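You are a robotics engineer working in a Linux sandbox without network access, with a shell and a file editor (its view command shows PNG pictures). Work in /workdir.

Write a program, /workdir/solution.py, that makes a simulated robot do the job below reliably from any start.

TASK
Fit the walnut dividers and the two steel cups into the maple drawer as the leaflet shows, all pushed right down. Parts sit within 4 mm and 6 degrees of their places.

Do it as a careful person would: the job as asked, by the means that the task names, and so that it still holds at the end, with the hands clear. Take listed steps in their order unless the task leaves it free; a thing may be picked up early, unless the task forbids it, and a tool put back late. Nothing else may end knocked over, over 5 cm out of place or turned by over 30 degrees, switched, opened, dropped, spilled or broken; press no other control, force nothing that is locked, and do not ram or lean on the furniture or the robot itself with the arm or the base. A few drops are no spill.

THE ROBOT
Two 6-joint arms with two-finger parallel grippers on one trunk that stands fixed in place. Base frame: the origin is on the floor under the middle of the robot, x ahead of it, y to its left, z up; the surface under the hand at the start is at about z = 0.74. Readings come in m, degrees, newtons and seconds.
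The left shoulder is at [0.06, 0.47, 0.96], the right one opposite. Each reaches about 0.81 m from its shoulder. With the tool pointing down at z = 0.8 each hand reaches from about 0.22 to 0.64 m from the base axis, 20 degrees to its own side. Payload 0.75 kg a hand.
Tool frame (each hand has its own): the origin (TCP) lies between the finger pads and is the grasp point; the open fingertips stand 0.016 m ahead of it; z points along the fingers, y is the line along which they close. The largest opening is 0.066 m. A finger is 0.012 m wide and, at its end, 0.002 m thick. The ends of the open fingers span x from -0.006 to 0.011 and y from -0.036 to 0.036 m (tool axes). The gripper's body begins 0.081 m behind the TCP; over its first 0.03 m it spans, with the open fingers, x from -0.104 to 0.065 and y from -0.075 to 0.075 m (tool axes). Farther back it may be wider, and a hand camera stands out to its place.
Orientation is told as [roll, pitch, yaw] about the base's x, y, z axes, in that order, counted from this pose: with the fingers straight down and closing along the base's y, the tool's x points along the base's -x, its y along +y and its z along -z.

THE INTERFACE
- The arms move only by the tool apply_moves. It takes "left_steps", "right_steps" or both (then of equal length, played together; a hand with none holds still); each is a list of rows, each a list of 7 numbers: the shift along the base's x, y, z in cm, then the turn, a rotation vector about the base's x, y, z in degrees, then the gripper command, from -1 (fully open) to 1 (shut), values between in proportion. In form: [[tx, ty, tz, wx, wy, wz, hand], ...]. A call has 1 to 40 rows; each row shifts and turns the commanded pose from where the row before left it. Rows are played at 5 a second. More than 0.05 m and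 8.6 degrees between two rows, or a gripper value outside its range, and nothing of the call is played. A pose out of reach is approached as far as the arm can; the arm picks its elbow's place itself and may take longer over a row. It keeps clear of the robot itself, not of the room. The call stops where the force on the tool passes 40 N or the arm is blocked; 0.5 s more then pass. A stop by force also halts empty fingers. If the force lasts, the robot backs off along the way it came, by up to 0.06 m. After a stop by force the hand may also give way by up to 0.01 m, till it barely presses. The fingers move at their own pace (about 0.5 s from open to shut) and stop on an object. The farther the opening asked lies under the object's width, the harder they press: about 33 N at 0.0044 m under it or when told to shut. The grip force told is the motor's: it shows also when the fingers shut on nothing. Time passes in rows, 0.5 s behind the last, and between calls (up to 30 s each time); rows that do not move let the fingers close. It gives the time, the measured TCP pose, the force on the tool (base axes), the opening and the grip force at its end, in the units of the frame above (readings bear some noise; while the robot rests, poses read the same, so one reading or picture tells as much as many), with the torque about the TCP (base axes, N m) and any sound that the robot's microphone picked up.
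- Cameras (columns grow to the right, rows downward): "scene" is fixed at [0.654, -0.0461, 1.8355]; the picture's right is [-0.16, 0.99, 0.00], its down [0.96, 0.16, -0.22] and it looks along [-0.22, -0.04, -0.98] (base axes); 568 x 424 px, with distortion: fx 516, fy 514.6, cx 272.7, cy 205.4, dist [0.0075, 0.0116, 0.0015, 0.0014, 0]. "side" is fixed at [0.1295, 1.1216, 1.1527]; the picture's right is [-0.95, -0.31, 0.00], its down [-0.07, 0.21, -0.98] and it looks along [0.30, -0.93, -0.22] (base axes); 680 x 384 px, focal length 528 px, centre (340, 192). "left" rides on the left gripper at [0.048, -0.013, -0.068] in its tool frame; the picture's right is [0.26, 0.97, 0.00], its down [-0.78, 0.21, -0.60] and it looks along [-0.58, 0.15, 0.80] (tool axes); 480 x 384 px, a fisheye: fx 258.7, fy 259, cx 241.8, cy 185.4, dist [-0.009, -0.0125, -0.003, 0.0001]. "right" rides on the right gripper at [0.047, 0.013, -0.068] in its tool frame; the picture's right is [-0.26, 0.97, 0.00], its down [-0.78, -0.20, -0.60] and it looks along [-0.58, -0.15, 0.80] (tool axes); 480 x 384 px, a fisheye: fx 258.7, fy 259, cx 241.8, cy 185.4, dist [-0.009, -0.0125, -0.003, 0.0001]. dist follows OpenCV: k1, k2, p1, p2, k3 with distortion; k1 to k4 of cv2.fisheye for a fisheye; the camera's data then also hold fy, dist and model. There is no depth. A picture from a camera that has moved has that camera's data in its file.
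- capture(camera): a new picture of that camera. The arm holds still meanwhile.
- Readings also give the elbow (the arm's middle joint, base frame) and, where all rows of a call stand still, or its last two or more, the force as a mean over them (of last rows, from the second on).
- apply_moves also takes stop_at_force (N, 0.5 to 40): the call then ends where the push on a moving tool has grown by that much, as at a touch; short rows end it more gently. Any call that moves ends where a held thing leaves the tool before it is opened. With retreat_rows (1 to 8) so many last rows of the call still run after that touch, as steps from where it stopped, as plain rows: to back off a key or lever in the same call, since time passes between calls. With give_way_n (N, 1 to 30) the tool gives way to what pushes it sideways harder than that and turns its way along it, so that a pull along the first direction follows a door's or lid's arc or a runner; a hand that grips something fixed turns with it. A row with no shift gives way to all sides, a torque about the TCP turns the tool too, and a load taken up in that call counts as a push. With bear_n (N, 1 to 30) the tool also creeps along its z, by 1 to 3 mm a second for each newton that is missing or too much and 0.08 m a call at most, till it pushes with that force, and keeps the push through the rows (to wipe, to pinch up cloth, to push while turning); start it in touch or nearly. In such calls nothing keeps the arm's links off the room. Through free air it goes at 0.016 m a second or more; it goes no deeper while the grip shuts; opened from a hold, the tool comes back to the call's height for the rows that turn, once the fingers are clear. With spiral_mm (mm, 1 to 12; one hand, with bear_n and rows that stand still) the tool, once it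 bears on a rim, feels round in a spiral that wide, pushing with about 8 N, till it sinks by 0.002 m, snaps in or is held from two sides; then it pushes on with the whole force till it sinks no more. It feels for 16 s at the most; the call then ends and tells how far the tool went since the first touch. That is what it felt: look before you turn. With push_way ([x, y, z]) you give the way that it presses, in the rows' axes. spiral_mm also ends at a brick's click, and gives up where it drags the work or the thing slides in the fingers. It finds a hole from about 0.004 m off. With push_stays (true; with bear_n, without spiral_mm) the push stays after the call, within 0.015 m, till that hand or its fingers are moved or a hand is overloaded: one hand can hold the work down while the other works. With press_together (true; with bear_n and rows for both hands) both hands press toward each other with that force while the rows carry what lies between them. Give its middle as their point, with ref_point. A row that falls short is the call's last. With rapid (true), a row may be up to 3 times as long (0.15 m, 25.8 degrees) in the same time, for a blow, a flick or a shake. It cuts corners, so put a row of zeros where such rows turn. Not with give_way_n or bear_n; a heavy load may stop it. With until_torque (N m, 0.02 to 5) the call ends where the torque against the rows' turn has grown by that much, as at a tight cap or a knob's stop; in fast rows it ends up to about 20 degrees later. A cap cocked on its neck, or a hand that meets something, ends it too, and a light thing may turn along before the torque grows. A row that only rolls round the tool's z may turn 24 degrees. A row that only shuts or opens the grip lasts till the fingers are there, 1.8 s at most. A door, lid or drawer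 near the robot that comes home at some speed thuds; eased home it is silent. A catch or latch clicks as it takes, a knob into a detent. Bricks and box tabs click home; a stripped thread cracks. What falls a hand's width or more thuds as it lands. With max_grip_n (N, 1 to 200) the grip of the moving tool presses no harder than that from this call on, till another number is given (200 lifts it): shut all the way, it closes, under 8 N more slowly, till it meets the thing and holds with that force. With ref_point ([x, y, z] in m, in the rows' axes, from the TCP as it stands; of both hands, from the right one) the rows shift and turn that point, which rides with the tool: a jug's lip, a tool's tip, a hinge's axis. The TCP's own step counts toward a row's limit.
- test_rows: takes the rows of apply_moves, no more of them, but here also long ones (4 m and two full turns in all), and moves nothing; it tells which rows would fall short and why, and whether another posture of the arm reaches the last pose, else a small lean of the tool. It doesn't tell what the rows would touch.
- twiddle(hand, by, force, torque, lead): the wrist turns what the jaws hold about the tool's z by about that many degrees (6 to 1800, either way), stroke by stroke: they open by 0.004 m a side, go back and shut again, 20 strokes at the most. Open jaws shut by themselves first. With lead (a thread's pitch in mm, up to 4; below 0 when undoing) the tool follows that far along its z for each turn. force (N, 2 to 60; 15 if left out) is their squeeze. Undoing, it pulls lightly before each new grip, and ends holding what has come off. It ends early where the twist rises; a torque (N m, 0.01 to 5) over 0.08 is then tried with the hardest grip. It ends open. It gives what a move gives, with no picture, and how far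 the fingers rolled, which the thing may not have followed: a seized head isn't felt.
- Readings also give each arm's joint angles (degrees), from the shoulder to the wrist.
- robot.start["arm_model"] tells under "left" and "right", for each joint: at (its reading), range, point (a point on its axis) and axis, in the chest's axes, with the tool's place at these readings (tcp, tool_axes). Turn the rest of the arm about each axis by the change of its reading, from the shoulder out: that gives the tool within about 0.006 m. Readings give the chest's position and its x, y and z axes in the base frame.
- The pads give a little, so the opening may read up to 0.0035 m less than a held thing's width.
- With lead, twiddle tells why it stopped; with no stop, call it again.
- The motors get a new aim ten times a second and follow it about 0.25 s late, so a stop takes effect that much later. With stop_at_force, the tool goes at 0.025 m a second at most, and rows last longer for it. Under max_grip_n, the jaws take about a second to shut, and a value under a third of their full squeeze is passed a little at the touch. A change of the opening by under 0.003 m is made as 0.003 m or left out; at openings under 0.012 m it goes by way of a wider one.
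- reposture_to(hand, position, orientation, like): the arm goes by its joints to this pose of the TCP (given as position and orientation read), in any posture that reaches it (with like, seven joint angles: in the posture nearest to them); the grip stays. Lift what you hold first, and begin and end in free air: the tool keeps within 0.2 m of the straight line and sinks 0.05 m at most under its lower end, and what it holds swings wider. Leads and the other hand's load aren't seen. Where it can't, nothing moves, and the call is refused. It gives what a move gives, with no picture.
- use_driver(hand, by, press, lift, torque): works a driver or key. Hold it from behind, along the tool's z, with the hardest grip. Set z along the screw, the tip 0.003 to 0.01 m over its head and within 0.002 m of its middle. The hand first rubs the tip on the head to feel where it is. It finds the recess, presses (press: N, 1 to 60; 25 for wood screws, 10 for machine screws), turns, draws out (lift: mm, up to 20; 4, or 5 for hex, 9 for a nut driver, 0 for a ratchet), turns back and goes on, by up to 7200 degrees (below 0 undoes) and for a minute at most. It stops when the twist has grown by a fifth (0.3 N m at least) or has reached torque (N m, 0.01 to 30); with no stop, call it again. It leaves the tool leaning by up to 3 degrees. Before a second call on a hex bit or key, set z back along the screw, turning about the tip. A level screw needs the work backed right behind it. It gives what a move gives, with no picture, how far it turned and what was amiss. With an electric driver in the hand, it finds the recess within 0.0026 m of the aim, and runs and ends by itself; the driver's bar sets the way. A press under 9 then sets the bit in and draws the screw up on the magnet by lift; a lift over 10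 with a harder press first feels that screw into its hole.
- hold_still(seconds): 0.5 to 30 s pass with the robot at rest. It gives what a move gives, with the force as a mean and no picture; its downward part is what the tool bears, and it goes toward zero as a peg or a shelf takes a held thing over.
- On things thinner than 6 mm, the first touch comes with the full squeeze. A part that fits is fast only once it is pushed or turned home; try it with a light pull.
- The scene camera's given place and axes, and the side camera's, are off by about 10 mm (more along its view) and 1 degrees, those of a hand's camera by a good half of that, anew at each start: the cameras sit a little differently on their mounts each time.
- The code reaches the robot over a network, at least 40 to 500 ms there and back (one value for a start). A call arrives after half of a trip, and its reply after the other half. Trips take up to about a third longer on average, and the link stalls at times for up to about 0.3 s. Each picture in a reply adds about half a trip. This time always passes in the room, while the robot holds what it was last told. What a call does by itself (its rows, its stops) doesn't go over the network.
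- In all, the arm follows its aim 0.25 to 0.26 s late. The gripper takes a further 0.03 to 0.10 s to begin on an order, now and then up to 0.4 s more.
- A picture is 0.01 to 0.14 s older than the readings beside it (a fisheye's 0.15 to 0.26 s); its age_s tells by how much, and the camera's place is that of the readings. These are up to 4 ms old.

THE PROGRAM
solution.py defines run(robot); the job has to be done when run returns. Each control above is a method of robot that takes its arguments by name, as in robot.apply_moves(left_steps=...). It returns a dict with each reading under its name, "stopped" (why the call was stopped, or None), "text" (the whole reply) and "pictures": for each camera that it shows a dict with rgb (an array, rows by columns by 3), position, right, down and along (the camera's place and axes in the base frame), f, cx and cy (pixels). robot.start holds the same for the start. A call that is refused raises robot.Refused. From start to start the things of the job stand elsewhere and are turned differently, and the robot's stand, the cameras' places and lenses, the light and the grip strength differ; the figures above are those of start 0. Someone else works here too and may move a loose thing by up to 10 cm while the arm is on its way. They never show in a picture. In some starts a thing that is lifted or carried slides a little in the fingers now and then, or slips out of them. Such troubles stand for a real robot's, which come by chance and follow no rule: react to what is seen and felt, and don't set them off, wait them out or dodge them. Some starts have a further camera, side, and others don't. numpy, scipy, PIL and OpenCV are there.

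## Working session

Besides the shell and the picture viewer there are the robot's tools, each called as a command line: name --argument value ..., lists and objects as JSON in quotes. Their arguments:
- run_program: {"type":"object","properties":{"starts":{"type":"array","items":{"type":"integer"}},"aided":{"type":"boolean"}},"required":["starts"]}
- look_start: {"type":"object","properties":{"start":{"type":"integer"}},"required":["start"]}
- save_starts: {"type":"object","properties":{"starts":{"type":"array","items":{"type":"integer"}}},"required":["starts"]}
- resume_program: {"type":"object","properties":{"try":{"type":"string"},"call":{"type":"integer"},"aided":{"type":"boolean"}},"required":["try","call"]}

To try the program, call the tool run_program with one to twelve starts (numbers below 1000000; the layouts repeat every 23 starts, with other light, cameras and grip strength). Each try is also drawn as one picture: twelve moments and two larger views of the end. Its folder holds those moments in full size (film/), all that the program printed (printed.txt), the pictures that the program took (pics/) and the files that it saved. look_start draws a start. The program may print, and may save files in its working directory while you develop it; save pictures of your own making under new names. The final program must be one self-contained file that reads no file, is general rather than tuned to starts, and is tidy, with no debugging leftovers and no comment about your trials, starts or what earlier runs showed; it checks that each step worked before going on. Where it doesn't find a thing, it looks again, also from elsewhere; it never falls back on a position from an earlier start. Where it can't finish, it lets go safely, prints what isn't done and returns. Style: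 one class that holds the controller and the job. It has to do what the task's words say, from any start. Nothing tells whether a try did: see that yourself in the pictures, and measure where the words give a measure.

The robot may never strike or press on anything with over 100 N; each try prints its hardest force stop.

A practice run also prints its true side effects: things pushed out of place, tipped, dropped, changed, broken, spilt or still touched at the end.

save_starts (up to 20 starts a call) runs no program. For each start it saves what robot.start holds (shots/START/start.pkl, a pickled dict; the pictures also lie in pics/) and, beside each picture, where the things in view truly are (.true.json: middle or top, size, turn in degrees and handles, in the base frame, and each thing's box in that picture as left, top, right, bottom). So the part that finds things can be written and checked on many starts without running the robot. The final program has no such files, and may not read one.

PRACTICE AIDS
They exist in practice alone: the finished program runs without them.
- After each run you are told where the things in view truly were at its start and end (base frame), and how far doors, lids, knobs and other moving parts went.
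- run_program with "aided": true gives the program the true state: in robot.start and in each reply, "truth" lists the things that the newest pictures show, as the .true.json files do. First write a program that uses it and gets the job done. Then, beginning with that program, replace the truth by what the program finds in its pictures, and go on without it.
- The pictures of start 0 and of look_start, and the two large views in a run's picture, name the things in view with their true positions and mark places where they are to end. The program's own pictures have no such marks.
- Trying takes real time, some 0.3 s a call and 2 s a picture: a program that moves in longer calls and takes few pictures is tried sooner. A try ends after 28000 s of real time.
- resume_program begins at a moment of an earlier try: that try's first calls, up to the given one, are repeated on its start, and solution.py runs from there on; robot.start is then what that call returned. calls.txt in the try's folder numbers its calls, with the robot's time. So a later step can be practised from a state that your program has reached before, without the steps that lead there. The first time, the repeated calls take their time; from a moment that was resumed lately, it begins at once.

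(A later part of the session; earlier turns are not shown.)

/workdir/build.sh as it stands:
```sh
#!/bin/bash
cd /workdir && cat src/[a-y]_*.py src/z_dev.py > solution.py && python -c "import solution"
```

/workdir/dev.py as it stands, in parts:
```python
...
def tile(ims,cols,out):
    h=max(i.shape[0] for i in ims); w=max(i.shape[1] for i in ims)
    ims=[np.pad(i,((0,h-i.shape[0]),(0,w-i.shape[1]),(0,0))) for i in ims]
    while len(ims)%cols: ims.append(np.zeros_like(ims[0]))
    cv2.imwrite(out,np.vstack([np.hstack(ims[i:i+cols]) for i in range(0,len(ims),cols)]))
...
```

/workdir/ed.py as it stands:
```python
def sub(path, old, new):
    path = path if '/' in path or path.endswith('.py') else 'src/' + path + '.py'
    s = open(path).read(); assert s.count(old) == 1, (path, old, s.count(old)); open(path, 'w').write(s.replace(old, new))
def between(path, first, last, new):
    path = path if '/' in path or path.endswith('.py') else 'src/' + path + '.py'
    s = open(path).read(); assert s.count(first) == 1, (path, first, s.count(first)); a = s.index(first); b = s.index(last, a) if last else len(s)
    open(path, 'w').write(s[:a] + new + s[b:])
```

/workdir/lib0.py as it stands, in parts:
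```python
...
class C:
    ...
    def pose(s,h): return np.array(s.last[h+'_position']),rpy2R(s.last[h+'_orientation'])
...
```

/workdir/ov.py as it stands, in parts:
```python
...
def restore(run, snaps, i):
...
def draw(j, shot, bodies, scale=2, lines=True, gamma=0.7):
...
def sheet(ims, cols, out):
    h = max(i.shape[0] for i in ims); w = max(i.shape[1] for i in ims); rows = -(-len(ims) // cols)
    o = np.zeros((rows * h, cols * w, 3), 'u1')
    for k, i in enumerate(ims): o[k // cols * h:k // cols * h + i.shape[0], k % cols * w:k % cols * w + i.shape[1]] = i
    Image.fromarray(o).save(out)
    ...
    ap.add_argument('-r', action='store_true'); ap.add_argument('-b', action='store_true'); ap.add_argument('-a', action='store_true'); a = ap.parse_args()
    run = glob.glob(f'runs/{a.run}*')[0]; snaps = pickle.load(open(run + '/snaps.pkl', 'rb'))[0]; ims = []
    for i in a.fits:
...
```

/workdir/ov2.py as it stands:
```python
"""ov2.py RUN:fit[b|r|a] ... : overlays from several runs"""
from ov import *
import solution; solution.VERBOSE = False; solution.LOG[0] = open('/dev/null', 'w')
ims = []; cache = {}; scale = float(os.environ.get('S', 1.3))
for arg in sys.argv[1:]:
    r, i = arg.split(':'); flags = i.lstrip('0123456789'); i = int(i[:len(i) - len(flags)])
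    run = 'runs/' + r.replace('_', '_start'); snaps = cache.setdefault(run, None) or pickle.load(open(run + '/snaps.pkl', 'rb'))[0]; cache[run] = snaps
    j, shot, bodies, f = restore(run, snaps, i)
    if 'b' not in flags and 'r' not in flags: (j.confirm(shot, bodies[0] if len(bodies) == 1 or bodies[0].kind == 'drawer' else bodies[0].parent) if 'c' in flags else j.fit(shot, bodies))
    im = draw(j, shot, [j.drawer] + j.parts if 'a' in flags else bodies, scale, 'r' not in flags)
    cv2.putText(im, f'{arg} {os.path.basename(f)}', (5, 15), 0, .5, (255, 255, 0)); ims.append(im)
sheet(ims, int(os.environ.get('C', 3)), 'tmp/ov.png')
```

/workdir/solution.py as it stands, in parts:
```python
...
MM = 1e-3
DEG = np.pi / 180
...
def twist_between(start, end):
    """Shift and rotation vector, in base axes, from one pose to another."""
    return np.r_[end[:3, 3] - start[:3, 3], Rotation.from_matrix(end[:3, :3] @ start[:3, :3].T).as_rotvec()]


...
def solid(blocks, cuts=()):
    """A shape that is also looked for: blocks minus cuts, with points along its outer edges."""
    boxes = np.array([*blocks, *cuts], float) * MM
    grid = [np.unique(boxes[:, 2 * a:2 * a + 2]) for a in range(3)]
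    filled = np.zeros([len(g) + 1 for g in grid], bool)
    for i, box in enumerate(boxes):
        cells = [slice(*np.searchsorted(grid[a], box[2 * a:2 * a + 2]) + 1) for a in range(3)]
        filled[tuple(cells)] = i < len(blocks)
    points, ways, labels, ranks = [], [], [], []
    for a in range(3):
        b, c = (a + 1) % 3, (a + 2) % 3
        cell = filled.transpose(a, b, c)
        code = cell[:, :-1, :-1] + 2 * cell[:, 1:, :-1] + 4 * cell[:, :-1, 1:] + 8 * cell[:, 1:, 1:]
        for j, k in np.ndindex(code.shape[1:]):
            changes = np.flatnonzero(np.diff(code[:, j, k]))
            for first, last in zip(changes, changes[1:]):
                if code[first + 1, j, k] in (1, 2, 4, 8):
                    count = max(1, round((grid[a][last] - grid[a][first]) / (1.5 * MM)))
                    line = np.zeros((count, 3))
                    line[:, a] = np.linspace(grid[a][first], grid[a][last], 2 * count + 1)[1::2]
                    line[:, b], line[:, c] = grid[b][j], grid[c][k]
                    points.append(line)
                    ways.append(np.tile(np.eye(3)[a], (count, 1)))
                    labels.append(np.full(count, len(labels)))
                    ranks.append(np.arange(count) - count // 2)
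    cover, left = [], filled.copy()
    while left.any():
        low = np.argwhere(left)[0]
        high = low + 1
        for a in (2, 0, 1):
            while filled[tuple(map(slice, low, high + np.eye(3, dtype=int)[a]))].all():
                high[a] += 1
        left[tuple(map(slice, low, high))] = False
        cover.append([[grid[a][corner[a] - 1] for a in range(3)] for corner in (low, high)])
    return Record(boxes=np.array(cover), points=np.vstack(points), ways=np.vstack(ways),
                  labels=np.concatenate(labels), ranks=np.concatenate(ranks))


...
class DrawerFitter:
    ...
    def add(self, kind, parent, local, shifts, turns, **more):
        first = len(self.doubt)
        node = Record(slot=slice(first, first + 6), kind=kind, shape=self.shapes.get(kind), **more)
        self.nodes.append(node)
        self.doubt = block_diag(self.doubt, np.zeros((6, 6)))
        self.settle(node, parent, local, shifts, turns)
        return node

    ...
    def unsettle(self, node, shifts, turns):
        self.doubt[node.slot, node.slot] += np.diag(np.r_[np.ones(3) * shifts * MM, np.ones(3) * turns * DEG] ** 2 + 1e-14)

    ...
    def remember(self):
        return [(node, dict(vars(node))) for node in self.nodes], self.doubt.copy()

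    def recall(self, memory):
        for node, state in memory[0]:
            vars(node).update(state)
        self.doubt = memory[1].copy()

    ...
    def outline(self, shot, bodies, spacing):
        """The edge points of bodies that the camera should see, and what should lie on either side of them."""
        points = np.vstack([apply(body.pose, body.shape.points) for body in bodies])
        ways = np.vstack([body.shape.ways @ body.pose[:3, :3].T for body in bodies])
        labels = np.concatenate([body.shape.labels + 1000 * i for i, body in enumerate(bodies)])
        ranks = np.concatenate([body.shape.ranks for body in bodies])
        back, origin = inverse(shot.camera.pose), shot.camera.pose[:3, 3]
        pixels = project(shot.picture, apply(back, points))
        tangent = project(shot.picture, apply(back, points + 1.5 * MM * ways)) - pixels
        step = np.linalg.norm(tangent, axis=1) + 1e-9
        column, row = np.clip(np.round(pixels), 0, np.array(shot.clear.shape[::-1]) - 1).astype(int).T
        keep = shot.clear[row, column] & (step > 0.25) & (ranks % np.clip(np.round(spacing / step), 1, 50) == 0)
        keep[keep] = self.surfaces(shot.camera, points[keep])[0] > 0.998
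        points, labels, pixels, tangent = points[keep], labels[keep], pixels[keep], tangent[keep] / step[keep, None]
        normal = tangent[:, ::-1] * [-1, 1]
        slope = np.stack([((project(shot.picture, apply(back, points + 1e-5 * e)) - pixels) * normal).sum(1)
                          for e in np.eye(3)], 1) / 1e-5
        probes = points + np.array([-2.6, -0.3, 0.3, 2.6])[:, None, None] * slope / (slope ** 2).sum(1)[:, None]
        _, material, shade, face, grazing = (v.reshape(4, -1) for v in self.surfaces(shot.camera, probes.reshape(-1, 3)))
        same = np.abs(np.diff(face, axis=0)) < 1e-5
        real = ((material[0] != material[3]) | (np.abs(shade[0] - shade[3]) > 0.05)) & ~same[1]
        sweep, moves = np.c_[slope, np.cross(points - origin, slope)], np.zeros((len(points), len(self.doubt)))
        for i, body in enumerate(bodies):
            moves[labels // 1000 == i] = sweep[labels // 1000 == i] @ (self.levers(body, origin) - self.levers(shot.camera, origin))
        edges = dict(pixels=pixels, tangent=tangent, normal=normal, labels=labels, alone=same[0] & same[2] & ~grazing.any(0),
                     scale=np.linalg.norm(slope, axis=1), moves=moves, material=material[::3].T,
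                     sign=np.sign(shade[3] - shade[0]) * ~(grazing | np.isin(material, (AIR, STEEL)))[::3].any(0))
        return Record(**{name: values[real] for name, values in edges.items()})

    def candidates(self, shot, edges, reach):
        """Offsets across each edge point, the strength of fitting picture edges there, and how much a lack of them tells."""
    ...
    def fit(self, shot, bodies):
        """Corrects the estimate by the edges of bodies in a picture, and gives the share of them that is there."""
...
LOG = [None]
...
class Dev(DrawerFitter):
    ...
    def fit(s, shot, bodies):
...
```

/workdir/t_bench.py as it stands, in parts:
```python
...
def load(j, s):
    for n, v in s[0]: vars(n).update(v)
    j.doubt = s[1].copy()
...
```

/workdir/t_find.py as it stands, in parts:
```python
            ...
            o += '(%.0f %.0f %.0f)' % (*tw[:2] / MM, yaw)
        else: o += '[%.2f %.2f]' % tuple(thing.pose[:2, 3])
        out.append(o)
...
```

View /workdir/tmp/ov.png

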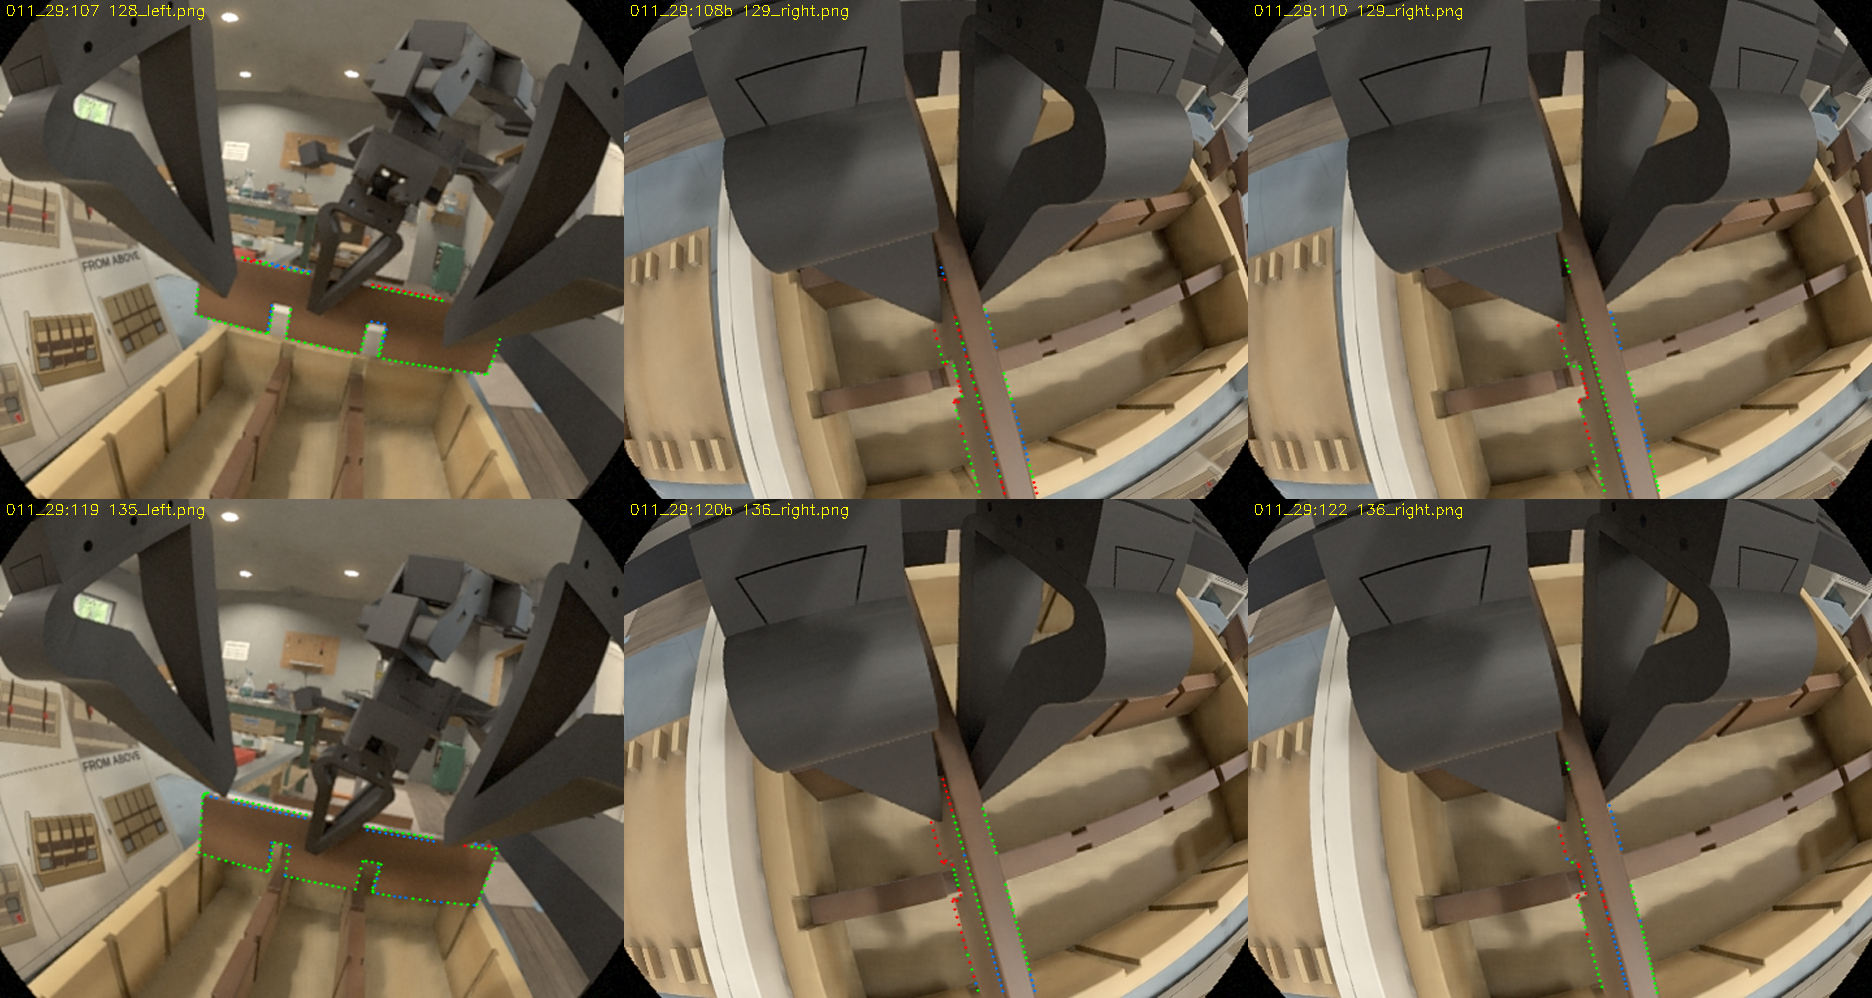

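```bash
cd /workdir; cat ov.py; cat > t_mount.py <<'E'
from ov import *
import solution; solution.VERBOSE = False; solution.LOG[0] = open('/dev/null', 'w')
for r in sys.argv[1:]:
    run = 'runs/' + r.replace('_', '_start'); snaps = pickle.load(open(run + '/snaps.pkl', 'rb'))[0]
    last = None; n = 0
    for i, s in enumerate(snaps):
        d = pickle.loads(s); b = d['nodes'][d['bodies'][0]]
        if b['kind'] in ('cross', 'medium', 'long', 'short') and b['parent'] == d['nodes'][d['cam']]['parent'] and b['parent'] is not None and d['pic'] != last:
            last = d['pic']; n += 1
            if n % 4: continue
            j, shot, bodies, f = restore(run, snaps, i)
            m = j.remember(); s0 = j.fit(shot, bodies); j.recall(m)
            cam = shot.camera; c0 = cam.local.copy(); p0 = bodies[0].local.copy()
            j.unsettle(cam, 2, 0); s1 = j.fit(shot, bodies)
            print(r, i, cam.name, b['kind'], '%.2f %.2f' % (s0, s1), 'mount', c0[:3, 3] / MM, 'shift', twist_between(c0, cam.local) / np.repeat([MM, DEG], 3), 'gap %.1f' % (shot.gap / MM))
E
python t_mount.py 011_29 011_23 | cut -c1-170
```

```text
"""ov.py RUN fit# fit# ... [-s scale] [-c cols] [-r] : overlays of the estimate after each fit (state before next fit if same picture, else refit)"""
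import sys, pickle, json, glob, os, importlib.util
import numpy as np, cv2
from PIL import Image
import solution as S
from solution import *
def load_pic(run, n):
    fs = sorted(f for f in glob.glob(f'{run}/pics/*.png') if not os.path.basename(f).startswith('000'))
    return fs[n - 1]
def pic(f):
    d = json.load(open(f[:-4] + '.json')); d['rgb'] = np.array(Image.open(f).convert('RGB')); return d
def restore(run, snaps, i):
    sn = pickle.loads(snaps[i])
    j = S.DrawerFitter.__new__(S.Dev); j.shapes = make_shapes(); j.snaps = []; j.moves = []
    j.nodes = [Record(**n) for n in sn['nodes']]; j.doubt = sn['doubt'].astype(float); j.doubt = (j.doubt + j.doubt.T) / 2
    w, V = np.linalg.eigh(j.doubt); j.doubt = (V * np.maximum(w, 1e-14)) @ V.T
    for n in j.nodes:
        n.parent = None if n.parent is None else j.nodes[n.parent]; n.shape = j.shapes.get(n.kind)
    j.arms = [n for n in j.nodes if n.kind == 'hand']
    for a in j.arms:
        a.camera = [n for n in j.nodes if n.parent is a and n.kind == 'camera'][0]
        a.held = ([n for n in j.nodes if n.parent is a and n.kind != 'camera'] + [None])[0]
    j.drawer = ([n for n in j.nodes if n.kind == 'drawer'] + [None])[0]; j.parts = [n for n in j.nodes if n.kind in PART_SIZES]
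    j.robot = Record(pics=0, calls=0); j.refresh()
    cam = j.nodes[sn['cam']]
    f = load_pic(run, sn['pic']) if sn['pic'] else f'{run}/pics/000_{cam.name}.png'
    return j, j.shoot(cam, pic(f)), [j.nodes[b] for b in sn['bodies']], f
def draw(j, shot, bodies, scale=2, lines=True, gamma=0.7):
    im = cv2.resize((255 * (shot.picture['rgb'] / 255.) ** gamma).astype('u1'), None, fx=scale, fy=scale, interpolation=cv2.INTER_CUBIC)
    if lines:
        e = j.outline(shot, bodies, 5)
        if len(e.pixels):
            _, st, ex, hid = j.candidates(shot, e, 3); ok = ((st > .25) & (abs(ex) < 1)).any(1)
            for p, o, h in zip(e.pixels, ok, hid):
                cv2.circle(im, tuple(np.round(((p + .5) * scale - .5) * 16).astype(int)), 14, (0, 255, 0) if o else (0, 120, 255) if h < .5 else (255, 0, 0), -1, cv2.LINE_AA, 4)
    return im[::-1, ::-1].copy() if shot.camera.parent else im
def sheet(ims, cols, out):
    h = max(i.shape[0] for i in ims); w = max(i.shape[1] for i in ims); rows = -(-len(ims) // cols)
    o = np.zeros((rows * h, cols * w, 3), 'u1')
    for k, i in enumerate(ims): o[k // cols * h:k // cols * h + i.shape[0], k % cols * w:k % cols * w + i.shape[1]] = i
    Image.fromarray(o).save(out)
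if __name__ == '__main__':
    import argparse
    ap = argparse.ArgumentParser(); ap.add_argument('run'); ap.add_argument('fits', nargs='+', type=int); ap.add_argument('-s', type=float, default=2); ap.add_argument('-c', type=int, default=2)
    ap.add_argument('-r', action='store_true'); ap.add_argument('-b', action='store_true'); ap.add_argument('-a', action='store_true'); a = ap.parse_args()
    run = glob.glob(f'runs/{a.run}*')[0]; snaps = pickle.load(open(run + '/snaps.pkl', 'rb'))[0]; ims = []
    for i in a.fits:
        j, shot, bodies, f = restore(run, snaps, i)
        if not a.b and not a.r: j.fit(shot, bodies, 0.001)
        im = draw(j, shot, [j.drawer] + j.parts if a.a else bodies, a.s, not a.r)
        cv2.putText(im, f'#{i} {os.path.basename(f)}', (5, 15), 0, .5, (255, 255, 0)); ims.append(im)
    sheet(ims, a.c, 'tmp/ov.png')
011_29 28 right long 0.75 0.74 mount [ 49.3  16.6 -74.2] shift [-0.2 -0.  -0.1 -0.  -0.  -0. ] gap 11.3
011_29 52 right long 0.87 0.84 mount [ 49.3  16.7 -74.2] shift [-0.3 -0.1  0.6 -0.  -0.   0. ] gap 11.3
011_29 75 right long 0.81 0.92 mount [ 49.3  16.6 -74.3] shift [-0.6 -0.1 -0.8 -0.   0.  -0. ] gap 11.3
011_29 91 right long 0.78 0.79 mount [ 49.3  16.6 -74.3] shift [-0.1  0.1 -0.6 -0.   0.  -0. ] gap 11.3
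011_29 120 right cross 0.61 0.60 mount [ 49.3  16.6 -74.3] shift [-0.2  0.1 -0.3 -0.   0.  -0. ] gap 5.9
011_29 144 right cross 0.62 0.59 mount [ 49.3  16.6 -74.3] shift [ 1.1 -0.1  0.2 -0.  -0.   0. ] gap 6.2
011_29 169 right cross 0.23 0.50 mount [ 49.2  16.5 -74.2] shift [-0.4 -1.4 -0.5 -0.   0.  -0. ] gap 5.9
011_29 196 left cross 0.84 0.90 mount [ 48.7  -4.7 -71.8] shift [ 0.4  0.1 -1.3  0.   0.   0. ] gap 5.9
011_29 212 left cross 0.89 0.94 mount [ 48.6  -4.6 -71.9] shift [-0.5  0.1 -0.4 -0.   0.   0. ] gap 5.9
011_29 233 right cross 0.96 0.96 mount [ 49.2  16.5 -74.2] shift [-0.2  0.3 -0.6 -0.   0.  -0. ] gap 5.9
011_29 253 right cross 0.40 0.53 mount [ 49.2  16.5 -74.2] shift [-0.1 -0.7 -0.3 -0.   0.   0. ] gap 5.9
011_29 277 right cross 0.38 0.41 mount [ 49.3  16.5 -74.3] shift [-0.3 -0.  -0.3  0.  -0.   0. ] gap 5.9
011_29 301 right cross 0.39 0.39 mount [ 49.3  16.4 -74.4] shift [ 0.  -0.2 -0.2 -0.   0.   0. ] gap 6.2
011_29 325 right cross 0.29 0.37 mount [ 49.3  16.4 -74.4] shift [ 0.3 -0.1 -0.6 -0.   0.   0. ] gap 5.9
011_29 350 right cross 0.48 0.46 mount [ 49.4  16.4 -74.3] shift [-0.3 -0.2 -0.2 -0.   0.  -0. ] gap 5.9
011_29 377 right cross 0.54 0.53 mount [ 49.4  16.4 -74.3] shift [-0.7 -0.9 -0.4 -0.   0.   0. ] gap 5.9
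011_29 402 right cross 0.56 0.50 mount [ 49.5  16.3 -74.3] shift [ 0.3 -1.1 -0.2 -0.   0.  -0. ] gap 6.2
011_29 426 right cross 0.58 0.54 mount [ 49.5  16.4 -74.3] shift [ 1.   0.5  0.  -0.   0.  -0. ] gap 7.0
011_29 454 right cross 0.38 0.49 mount [ 49.5  16.4 -74.3] shift [ 1.5 -0.6 -0.3 -0.  -0.   0. ] gap 5.9
011_29 480 right cross 0.39 0.48 mount [ 49.4  16.3 -74.3] shift [ 0.2 -1.8 -0.5 -0.   0.  -0. ] gap 5.9
011_29 505 right cross 0.47 0.47 mount [ 49.5  16.3 -74.2] shift [ 0.1 -0.2 -0.  -0.   0.  -0. ] gap 5.9
011_29 530 right cross 0.62 0.62 mount [ 49.5  16.3 -74.2] shift [-0.2 -0.9 -0.4 -0.   0.  -0. ] gap 5.9
011_29 553 right cross 0.56 0.57 mount [ 49.4  16.3 -74. ] shift [ 0.2 -0.  -0.   0.  -0.   0. ] gap 5.9
011_29 580 right cross 0.40 0.43 mount [ 49.4  16.3 -73.9] shift [ 0.3 -0.3 -0.3 -0.  -0.  -0. ] gap 5.9
011_29 604 right cross 0.60 0.59 mount [ 49.5  16.3 -73.9] shift [-0.5  0.3 -0.1 -0.   0.  -0. ] gap 5.9
011_29 629 right cross 0.51 0.50 mount [ 49.5  16.3 -73.8] shift [-0.2  0.1 -0.3 -0.  -0.   0. ] gap 5.9
011_29 655 right cross 0.55 0.53 mount [ 49.5  16.3 -73.8] shift [-0.4  0.2 -0.3  0.  -0.   0. ] gap 5.9
011_29 679 right cross 0.75 0.73 mount [ 49.5  16.2 -73.8] shift [-0.6  0.3 -0.3  0.  -0.   0. ] gap 6.2
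011_29 705 right cross 0.49 0.44 mount [ 49.6  16.2 -73.8] shift [-0.5 -0.5 -0.4 -0.   0.  -0. ] gap 6.2
011_29 730 right cross 0.53 0.46 mount [ 49.6  16.2 -73.8] shift [-0.7 -0.4 -0.4 -0.   0.  -0. ] gap 6.6
011_29 780 right cross 0.72 0.74 mount [ 49.6  16.2 -73.8] shift [-0.6 -0.3  0.   0.  -0.  -0. ] gap 5.9
011_23 28 right long 0.83 0.84 mount [ 38.6  11.4 -58. ] shift [-0.   0.  -0.3 -0.   0.  -0. ] gap 11.5
011_23 48 right long 0.72 0.73 mount [ 38.5  11.4 -58. ] shift [-0.1 -0.   0.4  0.  -0.   0. ] gap 11.5
011_23 73 right long 0.89 0.87 mount [ 38.5  11.4 -58. ] shift [-0.4 -0.1 -0.7 -0.  -0.   0. ] gap 11.5
011_23 89 right long 0.77 0.76 mount [ 38.5  11.4 -58. ] shift [ 0.6  0.2 -0.6  0.  -0.  -0. ] gap 11.5
011_23 114 right cross 0.89 0.91 mount [ 38.6  11.3 -58. ] shift [ 0.9 -0.1 -0.3  0.  -0.   0. ] gap 5.9
011_23 135 right cross 0.80 0.92 mount [ 38.6  11.3 -58. ] shift [ 0.9  0.  -0.7 -0.  -0.   0. ] gap 5.9
011_23 153 right cross 0.80 0.81 mount [ 38.6  11.3 -58. ] shift [ 0.8 -0.   0.3  0.   0.   0. ] gap 5.9
011_23 179 right cross 0.54 0.49 mount [ 38.6  11.4 -58. ] shift [-0.6 -0.2  0.4  0.  -0.   0. ] gap 5.9
011_23 208 right cross 0.61 0.69 mount [ 38.5  11.4 -58. ] shift [-0.1 -0.5 -0.7 -0.  -0.   0. ] gap 5.9
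011_23 235 right cross 0.47 0.45 mount [ 38.5  11.4 -58. ] shift [ 0.  -0.1 -0.   0.  -0.   0. ] gap 5.9
011_23 267 right medium 0.31 0.45 mount [ 38.6  11.4 -58. ] shift [ 1.2 -0.8 -0.3  0.  -0.   0. ] gap 5.9
011_23 299 right medium 0.25 0.30 mount [ 38.5  11.4 -58. ] shift [ 0.7 -1.8 -0.8  0.   0.  -0. ] gap 6.3
011_23 330 right medium 0.57 0.57 mount [ 38.6  11.4 -58. ] shift [ 0.   0.1  0.  -0.  -0.   0. ] gap 5.9
011_23 361 right medium 0.25 0.33 mount [ 38.6  11.4 -58. ] shift [ 0.  -0.6 -0.2  0.   0.  -0. ] gap 6.3
```

```bash
cd /workdir; cat > t_z.py <<'E'
from ov import *
import solution; solution.VERBOSE = False; solution.LOG[0] = open('/dev/null', 'w')
ims = []
for arg in sys.argv[1:]:
    r, i = arg.split(':'); i = int(i)
    run = 'runs/' + r.replace('_', '_start'); snaps = pickle.load(open(run + '/snaps.pkl', 'rb'))[0]
    j, shot, bodies, f = restore(run, snaps, i); part = bodies[0]; p0 = part.local.copy()
    e = j.outline(shot, bodies, 5); c = e.pixels.mean(0); S_ = 4; h, w = shot.picture['rgb'].shape[:2]
    x0, y0 = int(np.clip((w - c[0]) - 60, 0, w - 120)) * S_, int(np.clip((h - c[1]) - 100, 0, h - 200)) * S_
    crop = lambda im: im[y0:y0 + 200 * S_, x0:x0 + 120 * S_].copy()
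    ims.append(crop(draw(j, shot, bodies, S_, False))); ims.append(crop(draw(j, shot, bodies, S_)))
    across = np.abs(part.local[1, :3]); j.unsettle(part, 1.0 * across, 2 * (1 - across)); s = j.fit(shot, bodies)
    print(arg, '%.2f' % s, twist_between(p0, part.local) / np.repeat([MM, DEG], 3), Rotation.from_matrix(part.local[:3, :3]).as_euler('yxz', degrees=True), part.local[:3, 3] / MM)
    ims.append(crop(draw(j, shot, bodies, S_)))
sheet(ims, 3 if len(ims) == 3 else 6, 'tmp/ov.png')
E
python t_z.py 011_29:120 011_23:267
```

```text
011_29:120 0.73 [ 0.  -0.3 -0.   0.4 -0.   0.3] [165.1   0.3   0.2] [-22.4   0.1   8.2]
011_23:267 0.32 [ 0.   0.4  0.   0.4 -0.  -0.6] [151.1  -0.5 179.4] [ 9.5  0.4 12.8]
```

View /workdir/tmp/ov.png

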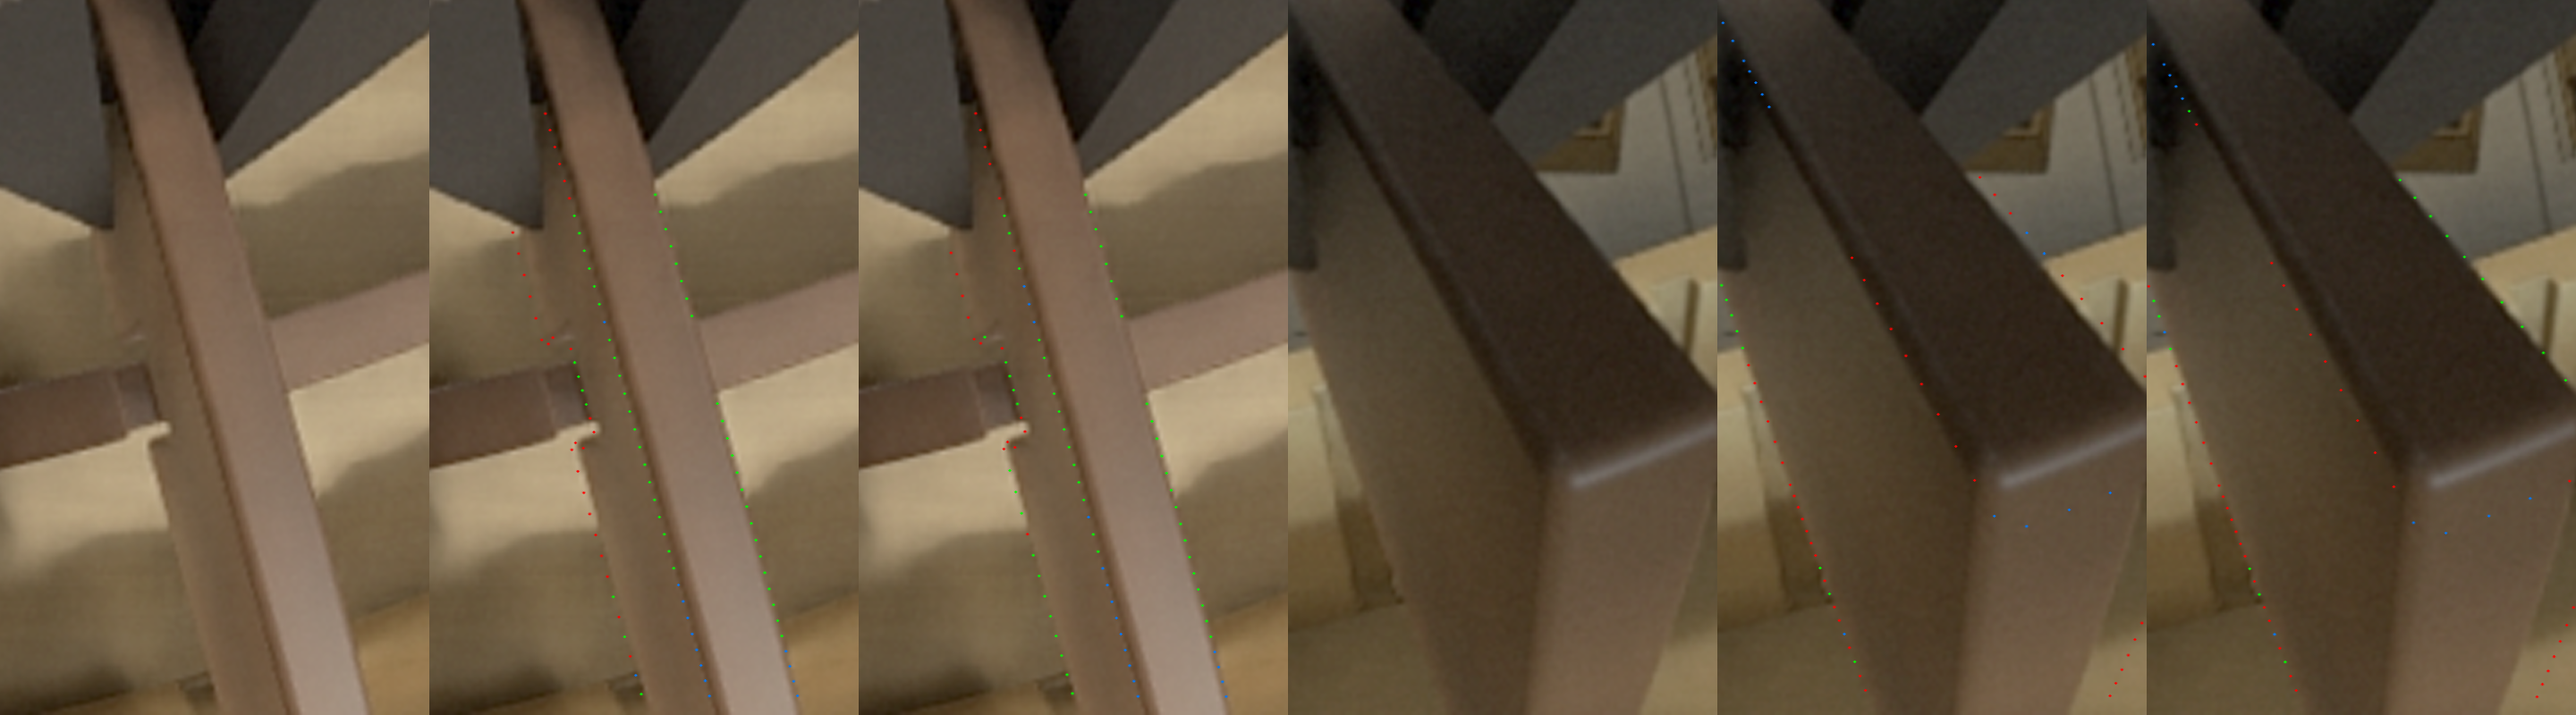

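```bash
cd /workdir; awk '/^\[222 /,/^\[245 /' runs/011_start23/log.txt | cut -c1-150 | sed 's/  */ /g' | grep -v drawer; 
```

```text
[222 410s] PLAN medium held cost 0.5 right at=0,0 w=7 lean=-30 cam=+1 lift 0 [-30. 68.6]
 fit#264 left medium 0.78 [-2.2 -0. 1.2 -0. -0.7 -0.1]
 fit#265 left medium 0.77 [-2.2 -0.1 1.2 -0. -0.7 -0.1]
 fit#266 left medium 0.75 [-2.2 -0.1 1.2 -0.1 -0.6 -0.2]
 fit#267 right medium 0.31 [-0. 0.1 -0.1 -0.1 -0.2 -0.1]
 fit#268 right medium 0.59 [ 2.1 0.1 -1.1 -0. 0.8 -0. ]
 fit#269 right medium 0.73 [ 3.5 -0.5 -2.3 0.5 -0.4 0.6]
 fit#272 left medium 0.67 [-2.7 0.5 1.7 -0.1 0.3 -0.6]
 fit#273 left medium 0.73 [-2.8 -0. 2.3 -0.1 0.8 -0.1]
 fit#274 left medium 0.73 [-2.8 -0.2 2.3 -0. 0.9 0. ]
 fit#275 right medium 0.39 [-0. 0.1 -0.1 -0.1 -0.2 0.1]
 fit#276 right medium 0.63 [ 1.5 0. -0.9 -0. 0.8 0. ]
 fit#277 right medium 0.71 [ 2.2 -0.3 -1.6 0.1 0.7 0.2]
 REFUSED right medium
[230 430s] hover medium [ 3.8 2.5 77.2] [ 3.8 1. 78.2] F [-2.7 -2.4 -0.2] inhand [ 1.7 -0.1 0.8 -0.2 -1.2 0.2]
 fit#280 left medium 0.70 [-0. -0.1 0.3 -0.1 -0.2 -0.1]
 fit#281 left medium 0.75 [-0. -0. -1.2 0. -0.3 -0.1]
 fit#282 left medium 0.72 [ 0.1 -0. -1.1 0.1 -0.5 -0.2]
 fit#283 right medium 0.30 [-0. 0.1 -0.2 -0.1 -0.2 0.1]
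 fit#284 right medium 0.56 [ 1.5 0.1 -1.1 -0.1 1. 0. ]
 fit#285 right medium 0.64 [ 2.3 -0.3 -1.9 0.1 0.8 0.2]
 REFUSED right medium
[233 432s] hover medium [-0. -2. 72.7] [-0. -2.1 72.1] F [-0.5 1.2 1.1] inhand [ 1.5 -0.1 0.5 -0.1 -1.3 0.2]
 fit#288 left medium 0.71 [-0.4 -0.3 0.1 -0.5 1.1 0.1]
 fit#289 left medium 0.73 [-0.6 -0.3 0.1 -0.4 1.4 0. ]
 fit#290 left medium 0.73 [-0.5 -0.6 -0.1 -0.8 1.1 0.1]
 fit#291 right medium 0.39 [-0. 0.2 0.1 -0.2 -0. 0. ]
 fit#292 right medium 0.67 [ 2.6 0.1 -1.7 -0. -0.9 -0.1]
 fit#293 right medium 0.70 [ 3.5 -0.5 -2.8 0.2 -1.2 0. ]
[236 440s] wiggle0 medium [-2.2 -0.6 58.6] [-2.2 -1.1 57.8] F [-2.1 -2. 1.3] inhand [ 0.4 -0.3 3. 0.3 -1.1 0. ]
 fit#296 left medium 0.25 [ 0.1 -0. 0.1 -0. -0.5 0. ]
 fit#297 left medium 0.71 [ -1.7 -0.3 2.1 -0.6 -11.5 0.1]
 fit#298 left medium 0.72 [ -1.6 -0.9 1.6 -1.3 -11.7 -0. ]
 fit#299 right medium 0.25 [-0. 0.3 0.1 -0.2 -0.1 0.1]
 fit#300 right medium 0.71 [ 3.9 0.2 -2.2 0. -4. -0.3]
 fit#301 right medium 0.66 [ 4.5 0.1 -2.4 0.1 -4.5 -0.2]
[239 442s] down medium [-5.5 -1.1 61.7] [-8.9 -1.9 36.7] F [-7.1 -4.4 5.7] inhand [ -1.5 -0.5 4.2 1.1 -16.6 -0.3]
 fit#304 left medium 0.75 [-3.1 0.1 2.4 -0.7 1.2 -0.5]
 fit#305 left medium 0.75 [-3.4 -0.3 2.2 -0.4 0.9 0. ]
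 fit#306 left medium 0.73 [-3.4 -0.7 2. -0.7 0.7 0.3]
 fit#307 right medium 0.49 [ 0. -0. 0. 0.1 0. 0.1]
 fit#308 right medium 0.51 [-0. -0. 0.1 0. 0.3 0. ]
 fit#309 right medium 0.50 [-0.1 -0.1 -0. 0. 0.3 -0. ]
 REFUSED right medium
[242 450s] wiggle1 medium [ 2.1 -0.1 60.3] [ 2.1 -1. 57.7] F [1.8 2.2 0.3] inhand [ 0.8 -0.2 1. 1.9 -15.4 -0.1]
 fit#312 left medium 0.26 [ 0.1 0. -0.1 0. -0.5 -0. ]
 fit#313 left medium 0.74 [ 0. -0.2 0.2 0. -9.6 -0. ]
 fit#314 left medium 0.81 [ 0. -0.3 0.1 -0.3 -9.8 -0.1]
 fit#315 right medium 0.56 [ 0. 0. 0. 0. 0. -0.2]
 fit#316 right medium 0.55 [-0. -0. -0.1 0.1 -0.8 -0.1]
 fit#317 right medium 0.55 [ 0. -0. -0.2 0.1 -1.1 -0. ]
 REFUSED right medium
[245 458s] wiggle2 medium [-3.3 -1.9 66. ] [-5.2 -1.8 47.4] F [5.1 3.7 1.6] inhand [ 0.7 -0.3 0.8 2.1 -24.9 -0.4]
```

```bash
cd /workdir; S=1.35 C=3 python ov2.py 011_23:264a 011_23:269a 011_23:288a 011_23:293a 011_23:297a 011_23:300a
```

```text
(no output)
```

View /workdir/tmp/ov.png

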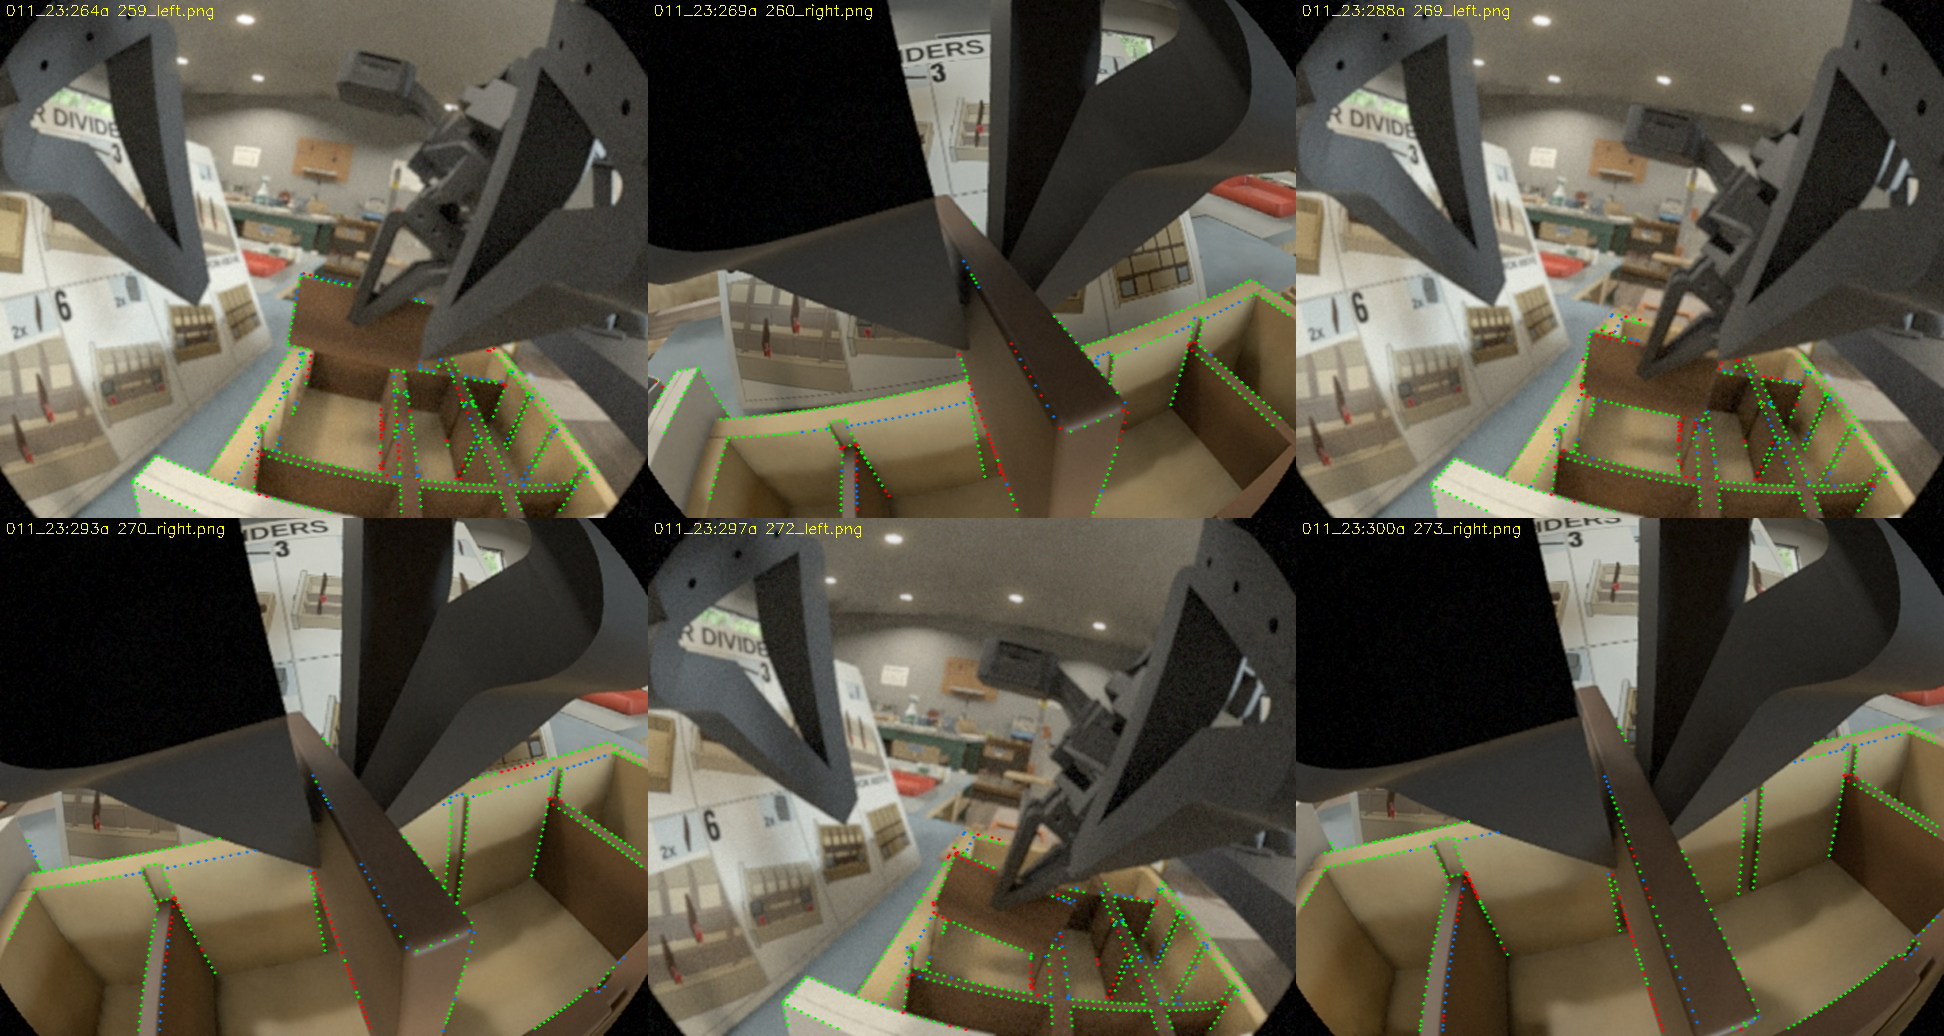

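```bash
cd /workdir; python - <<'E'
from ed import *
sub('a_head', "points, ways, labels, ranks = [], [], [], []", "points, ways, outs, labels, ranks = [], [], [], [], []")
sub('a_head', """                if code[first + 1, j, k] in (1, 2, 4, 8):
""", """                if out := {1: (1, 1), 2: (-1, 1), 4: (1, -1), 8: (-1, -1)}.get(code[first + 1, j, k]):
""")
sub('a_head', """                    labels.append(np.full(count, len(labels)))
""", """                    outs.append(np.tile(out @ np.eye(3)[[b, c]], (count, 1)))
                    labels.append(np.full(count, len(labels)))
""")
sub('a_head', "ways=np.vstack(ways),\n", "ways=np.vstack(ways), outs=np.vstack(outs),\n")
sub('c_eyes', """        ways = np.vstack([body.shape.ways @ body.pose[:3, :3].T for body in bodies])
""", """        ways = np.vstack([body.shape.ways @ body.pose[:3, :3].T for body in bodies])
        outs = np.vstack([body.shape.outs @ body.pose[:3, :3].T for body in bodies])
""")
sub('c_eyes', "edges = dict(pixels=pixels, ", "edges = dict(k=(outs[keep] * slope).sum(1) / np.linalg.norm(slope, axis=1), pixels=pixels, ")
E
./build.sh; cat > t_bev.py <<'E'
from ov import *
import solution; solution.VERBOSE = False; solution.LOG[0] = open('/dev/null', 'w')
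rows = []
for run in sorted(glob.glob('runs/011_start*') + glob.glob('runs/010_start*')):
    snaps = pickle.load(open(run + '/snaps.pkl', 'rb'))[0]; seen = set()
    for i, s in enumerate(snaps):
        d = pickle.loads(s); b = d['nodes'][d['bodies'][0]]; key = (d['pic'], d['bodies'][0])
        if key in seen or d['nodes'][d['cam']]['parent'] is None: continue
        seen.add(key)
        if len(seen) % 3: continue
        j, shot, bodies, f = restore(run, snaps, i)
        own = bodies[0].parent is shot.camera.parent
        if not own and j.fit(shot, bodies) < .8: continue
        e = j.outline(shot, bodies, 5)
        if len(e.pixels) < 10: continue
        off, st, ex, _ = j.candidates(shot, e, 8)
        mm = ex / (e.scale[:, None] * MM); st = st * (abs(mm) < 1.3); c = st.argmax(1); r = np.arange(len(c))
        for n in np.flatnonzero(st[r, c] > .4): rows.append((bodies[e.labels[n] // 1000].kind, own, e.scale[n] * MM, abs(e.k[n]), mm[n, c[n]] * np.sign(e.k[n]), e.alone[n]))
pickle.dump(rows, open('tmp/bev.pkl', 'wb'))
E
time python t_bev.py; cat > t_bev2.py <<'E'
import pickle, numpy as np
rows = pickle.load(open('tmp/bev.pkl', 'rb')); kind = np.array([r[0] for r in rows]); A = np.array([r[1:] for r in rows], float)
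for name, ks in (('thin', ('cross', 'medium', 'short')), ('long', ('long',)), ('drawer', ('drawer',)), ('cup', ('cup',))):
    for own in (1, 0):
        for lo, hi in ((.8, 1.8), (1.8, 3), (3, 20)):
            m = np.isin(kind, ks) & (A[:, 0] == own) & (A[:, 1] >= lo) & (A[:, 1] < hi) & (A[:, 4] > 0)
            out = []
            for a, b in ((0, .4), (.4, .7), (.7, 1), (1, 1.15), (1.15, 1.3), (1.3, 1.42)):
                v = A[m & (A[:, 2] >= a) & (A[:, 2] < b), 3]
                out.append('%5.2f±%.2f(%5d)' % (np.median(v), np.subtract(*np.percentile(v, [84, 16])) / 2, len(v)) if len(v) > 30 else ' ' * 17)
            if m.sum(): print('%-6s own=%d %.1f' % (name, own, lo), *out)
E
python t_bev2.py
```

```text
thin   own=1 0.8                                                                                                            
thin   own=1 1.8                                      0.10±0.45(   76) -0.05±0.39(   75) -0.10±0.39(  689) -0.32±0.43(  206)
thin   own=1 3.0                   -0.01±0.54(  431)  0.02±0.37(  869) -0.05±0.24(  199) -0.23±0.45( 1816) -0.30±0.36(  578)
thin   own=0 0.8 -0.01±0.19( 6372) -0.13±0.21( 1685) -0.05±0.40(  158) -0.09±0.29( 1015) -0.06±0.37( 1522) -0.09±0.24(11892)
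thin   own=0 1.8 -0.04±0.11(  842) -0.13±0.16(  736) -0.07±0.56(   61) -0.02±0.23(  652) -0.04±0.25( 1081) -0.17±0.23( 1652)
thin   own=0 3.0 -0.21±0.31(  266) -0.19±0.21(   42) -0.48±0.08(   94)  0.26±0.19(   39)  0.02±0.15(  495) -0.18±0.16(  264)
long   own=1 0.8                   -0.29±0.31(   61) -0.06±0.56(   76) -0.11±0.65(   92) -0.05±0.42(  150)                  
long   own=1 1.8 -0.30±0.47(  124)  0.01±0.55(   35) -0.19±0.48(  116) -0.19±0.43(  158) -0.09±0.30(  666) -0.12±0.32(  270)
long   own=1 3.0 -0.01±0.49(  118) -0.14±0.56(  332) -0.13±0.35(  311) -0.07±0.14(  195) -0.05±0.27( 1343) -0.28±0.31( 1156)
long   own=0 0.8 -0.03±0.30( 7220) -0.12±0.37( 4020) -0.19±0.41( 1113) -0.10±0.35( 3946) -0.17±0.35( 6299) -0.15±0.30(14174)
long   own=0 1.8 -0.05±0.26( 1702) -0.38±0.47(  799) -0.33±0.46(  347) -0.05±0.22( 2857) -0.09±0.25( 1592) -0.12±0.22( 2400)
long   own=0 3.0 -0.01±0.17(  451) -0.01±0.19(  140)  0.02±0.19(  116) -0.03±0.23(  702)  0.02±0.24(  732) -0.09±0.28(  499)
drawer own=0 0.8 -0.04±0.20(22492) -0.10±0.24( 6310) -0.03±0.27( 1705)  0.14±0.27( 2641)  0.07±0.25( 4303) -0.01±0.25(26049)
drawer own=0 1.8 -0.04±0.14( 5941)  0.01±0.12( 1946) -0.00±0.17(  765)  0.09±0.14( 1459) -0.07±0.20( 1095) -0.05±0.14( 4875)
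drawer own=0 3.0  0.04±0.18(  542)  0.16±0.20(  110) -0.05±0.17(  309)  0.20±0.26(  222) -0.03±0.16(  371) -0.13±0.12(  310)
cup    own=1 0.8                                                                                                            
cup    own=1 1.8 -0.45±0.31(   51)  0.37±0.60(  176) -0.16±0.51(   63)  0.04±0.39(  106) -0.58±0.37(  146) -0.48±0.61(  379)
cup    own=1 3.0                                     -0.12±0.26(  173) -0.07±0.79(  138) -0.16±0.69(  298)                  
cup    own=0 0.8                                                                                                            
cup    own=0 1.8                                                       -0.07±0.25(   68)                   -0.14±0.42(   58)
cup    own=0 3.0                                     -0.16±0.34(   65) -1.02±0.03(   35) -0.20±0.38(   55) -0.12±0.52(   40)
real	3m7.922s
user	6m10.807s
sys	0m1.036s
```

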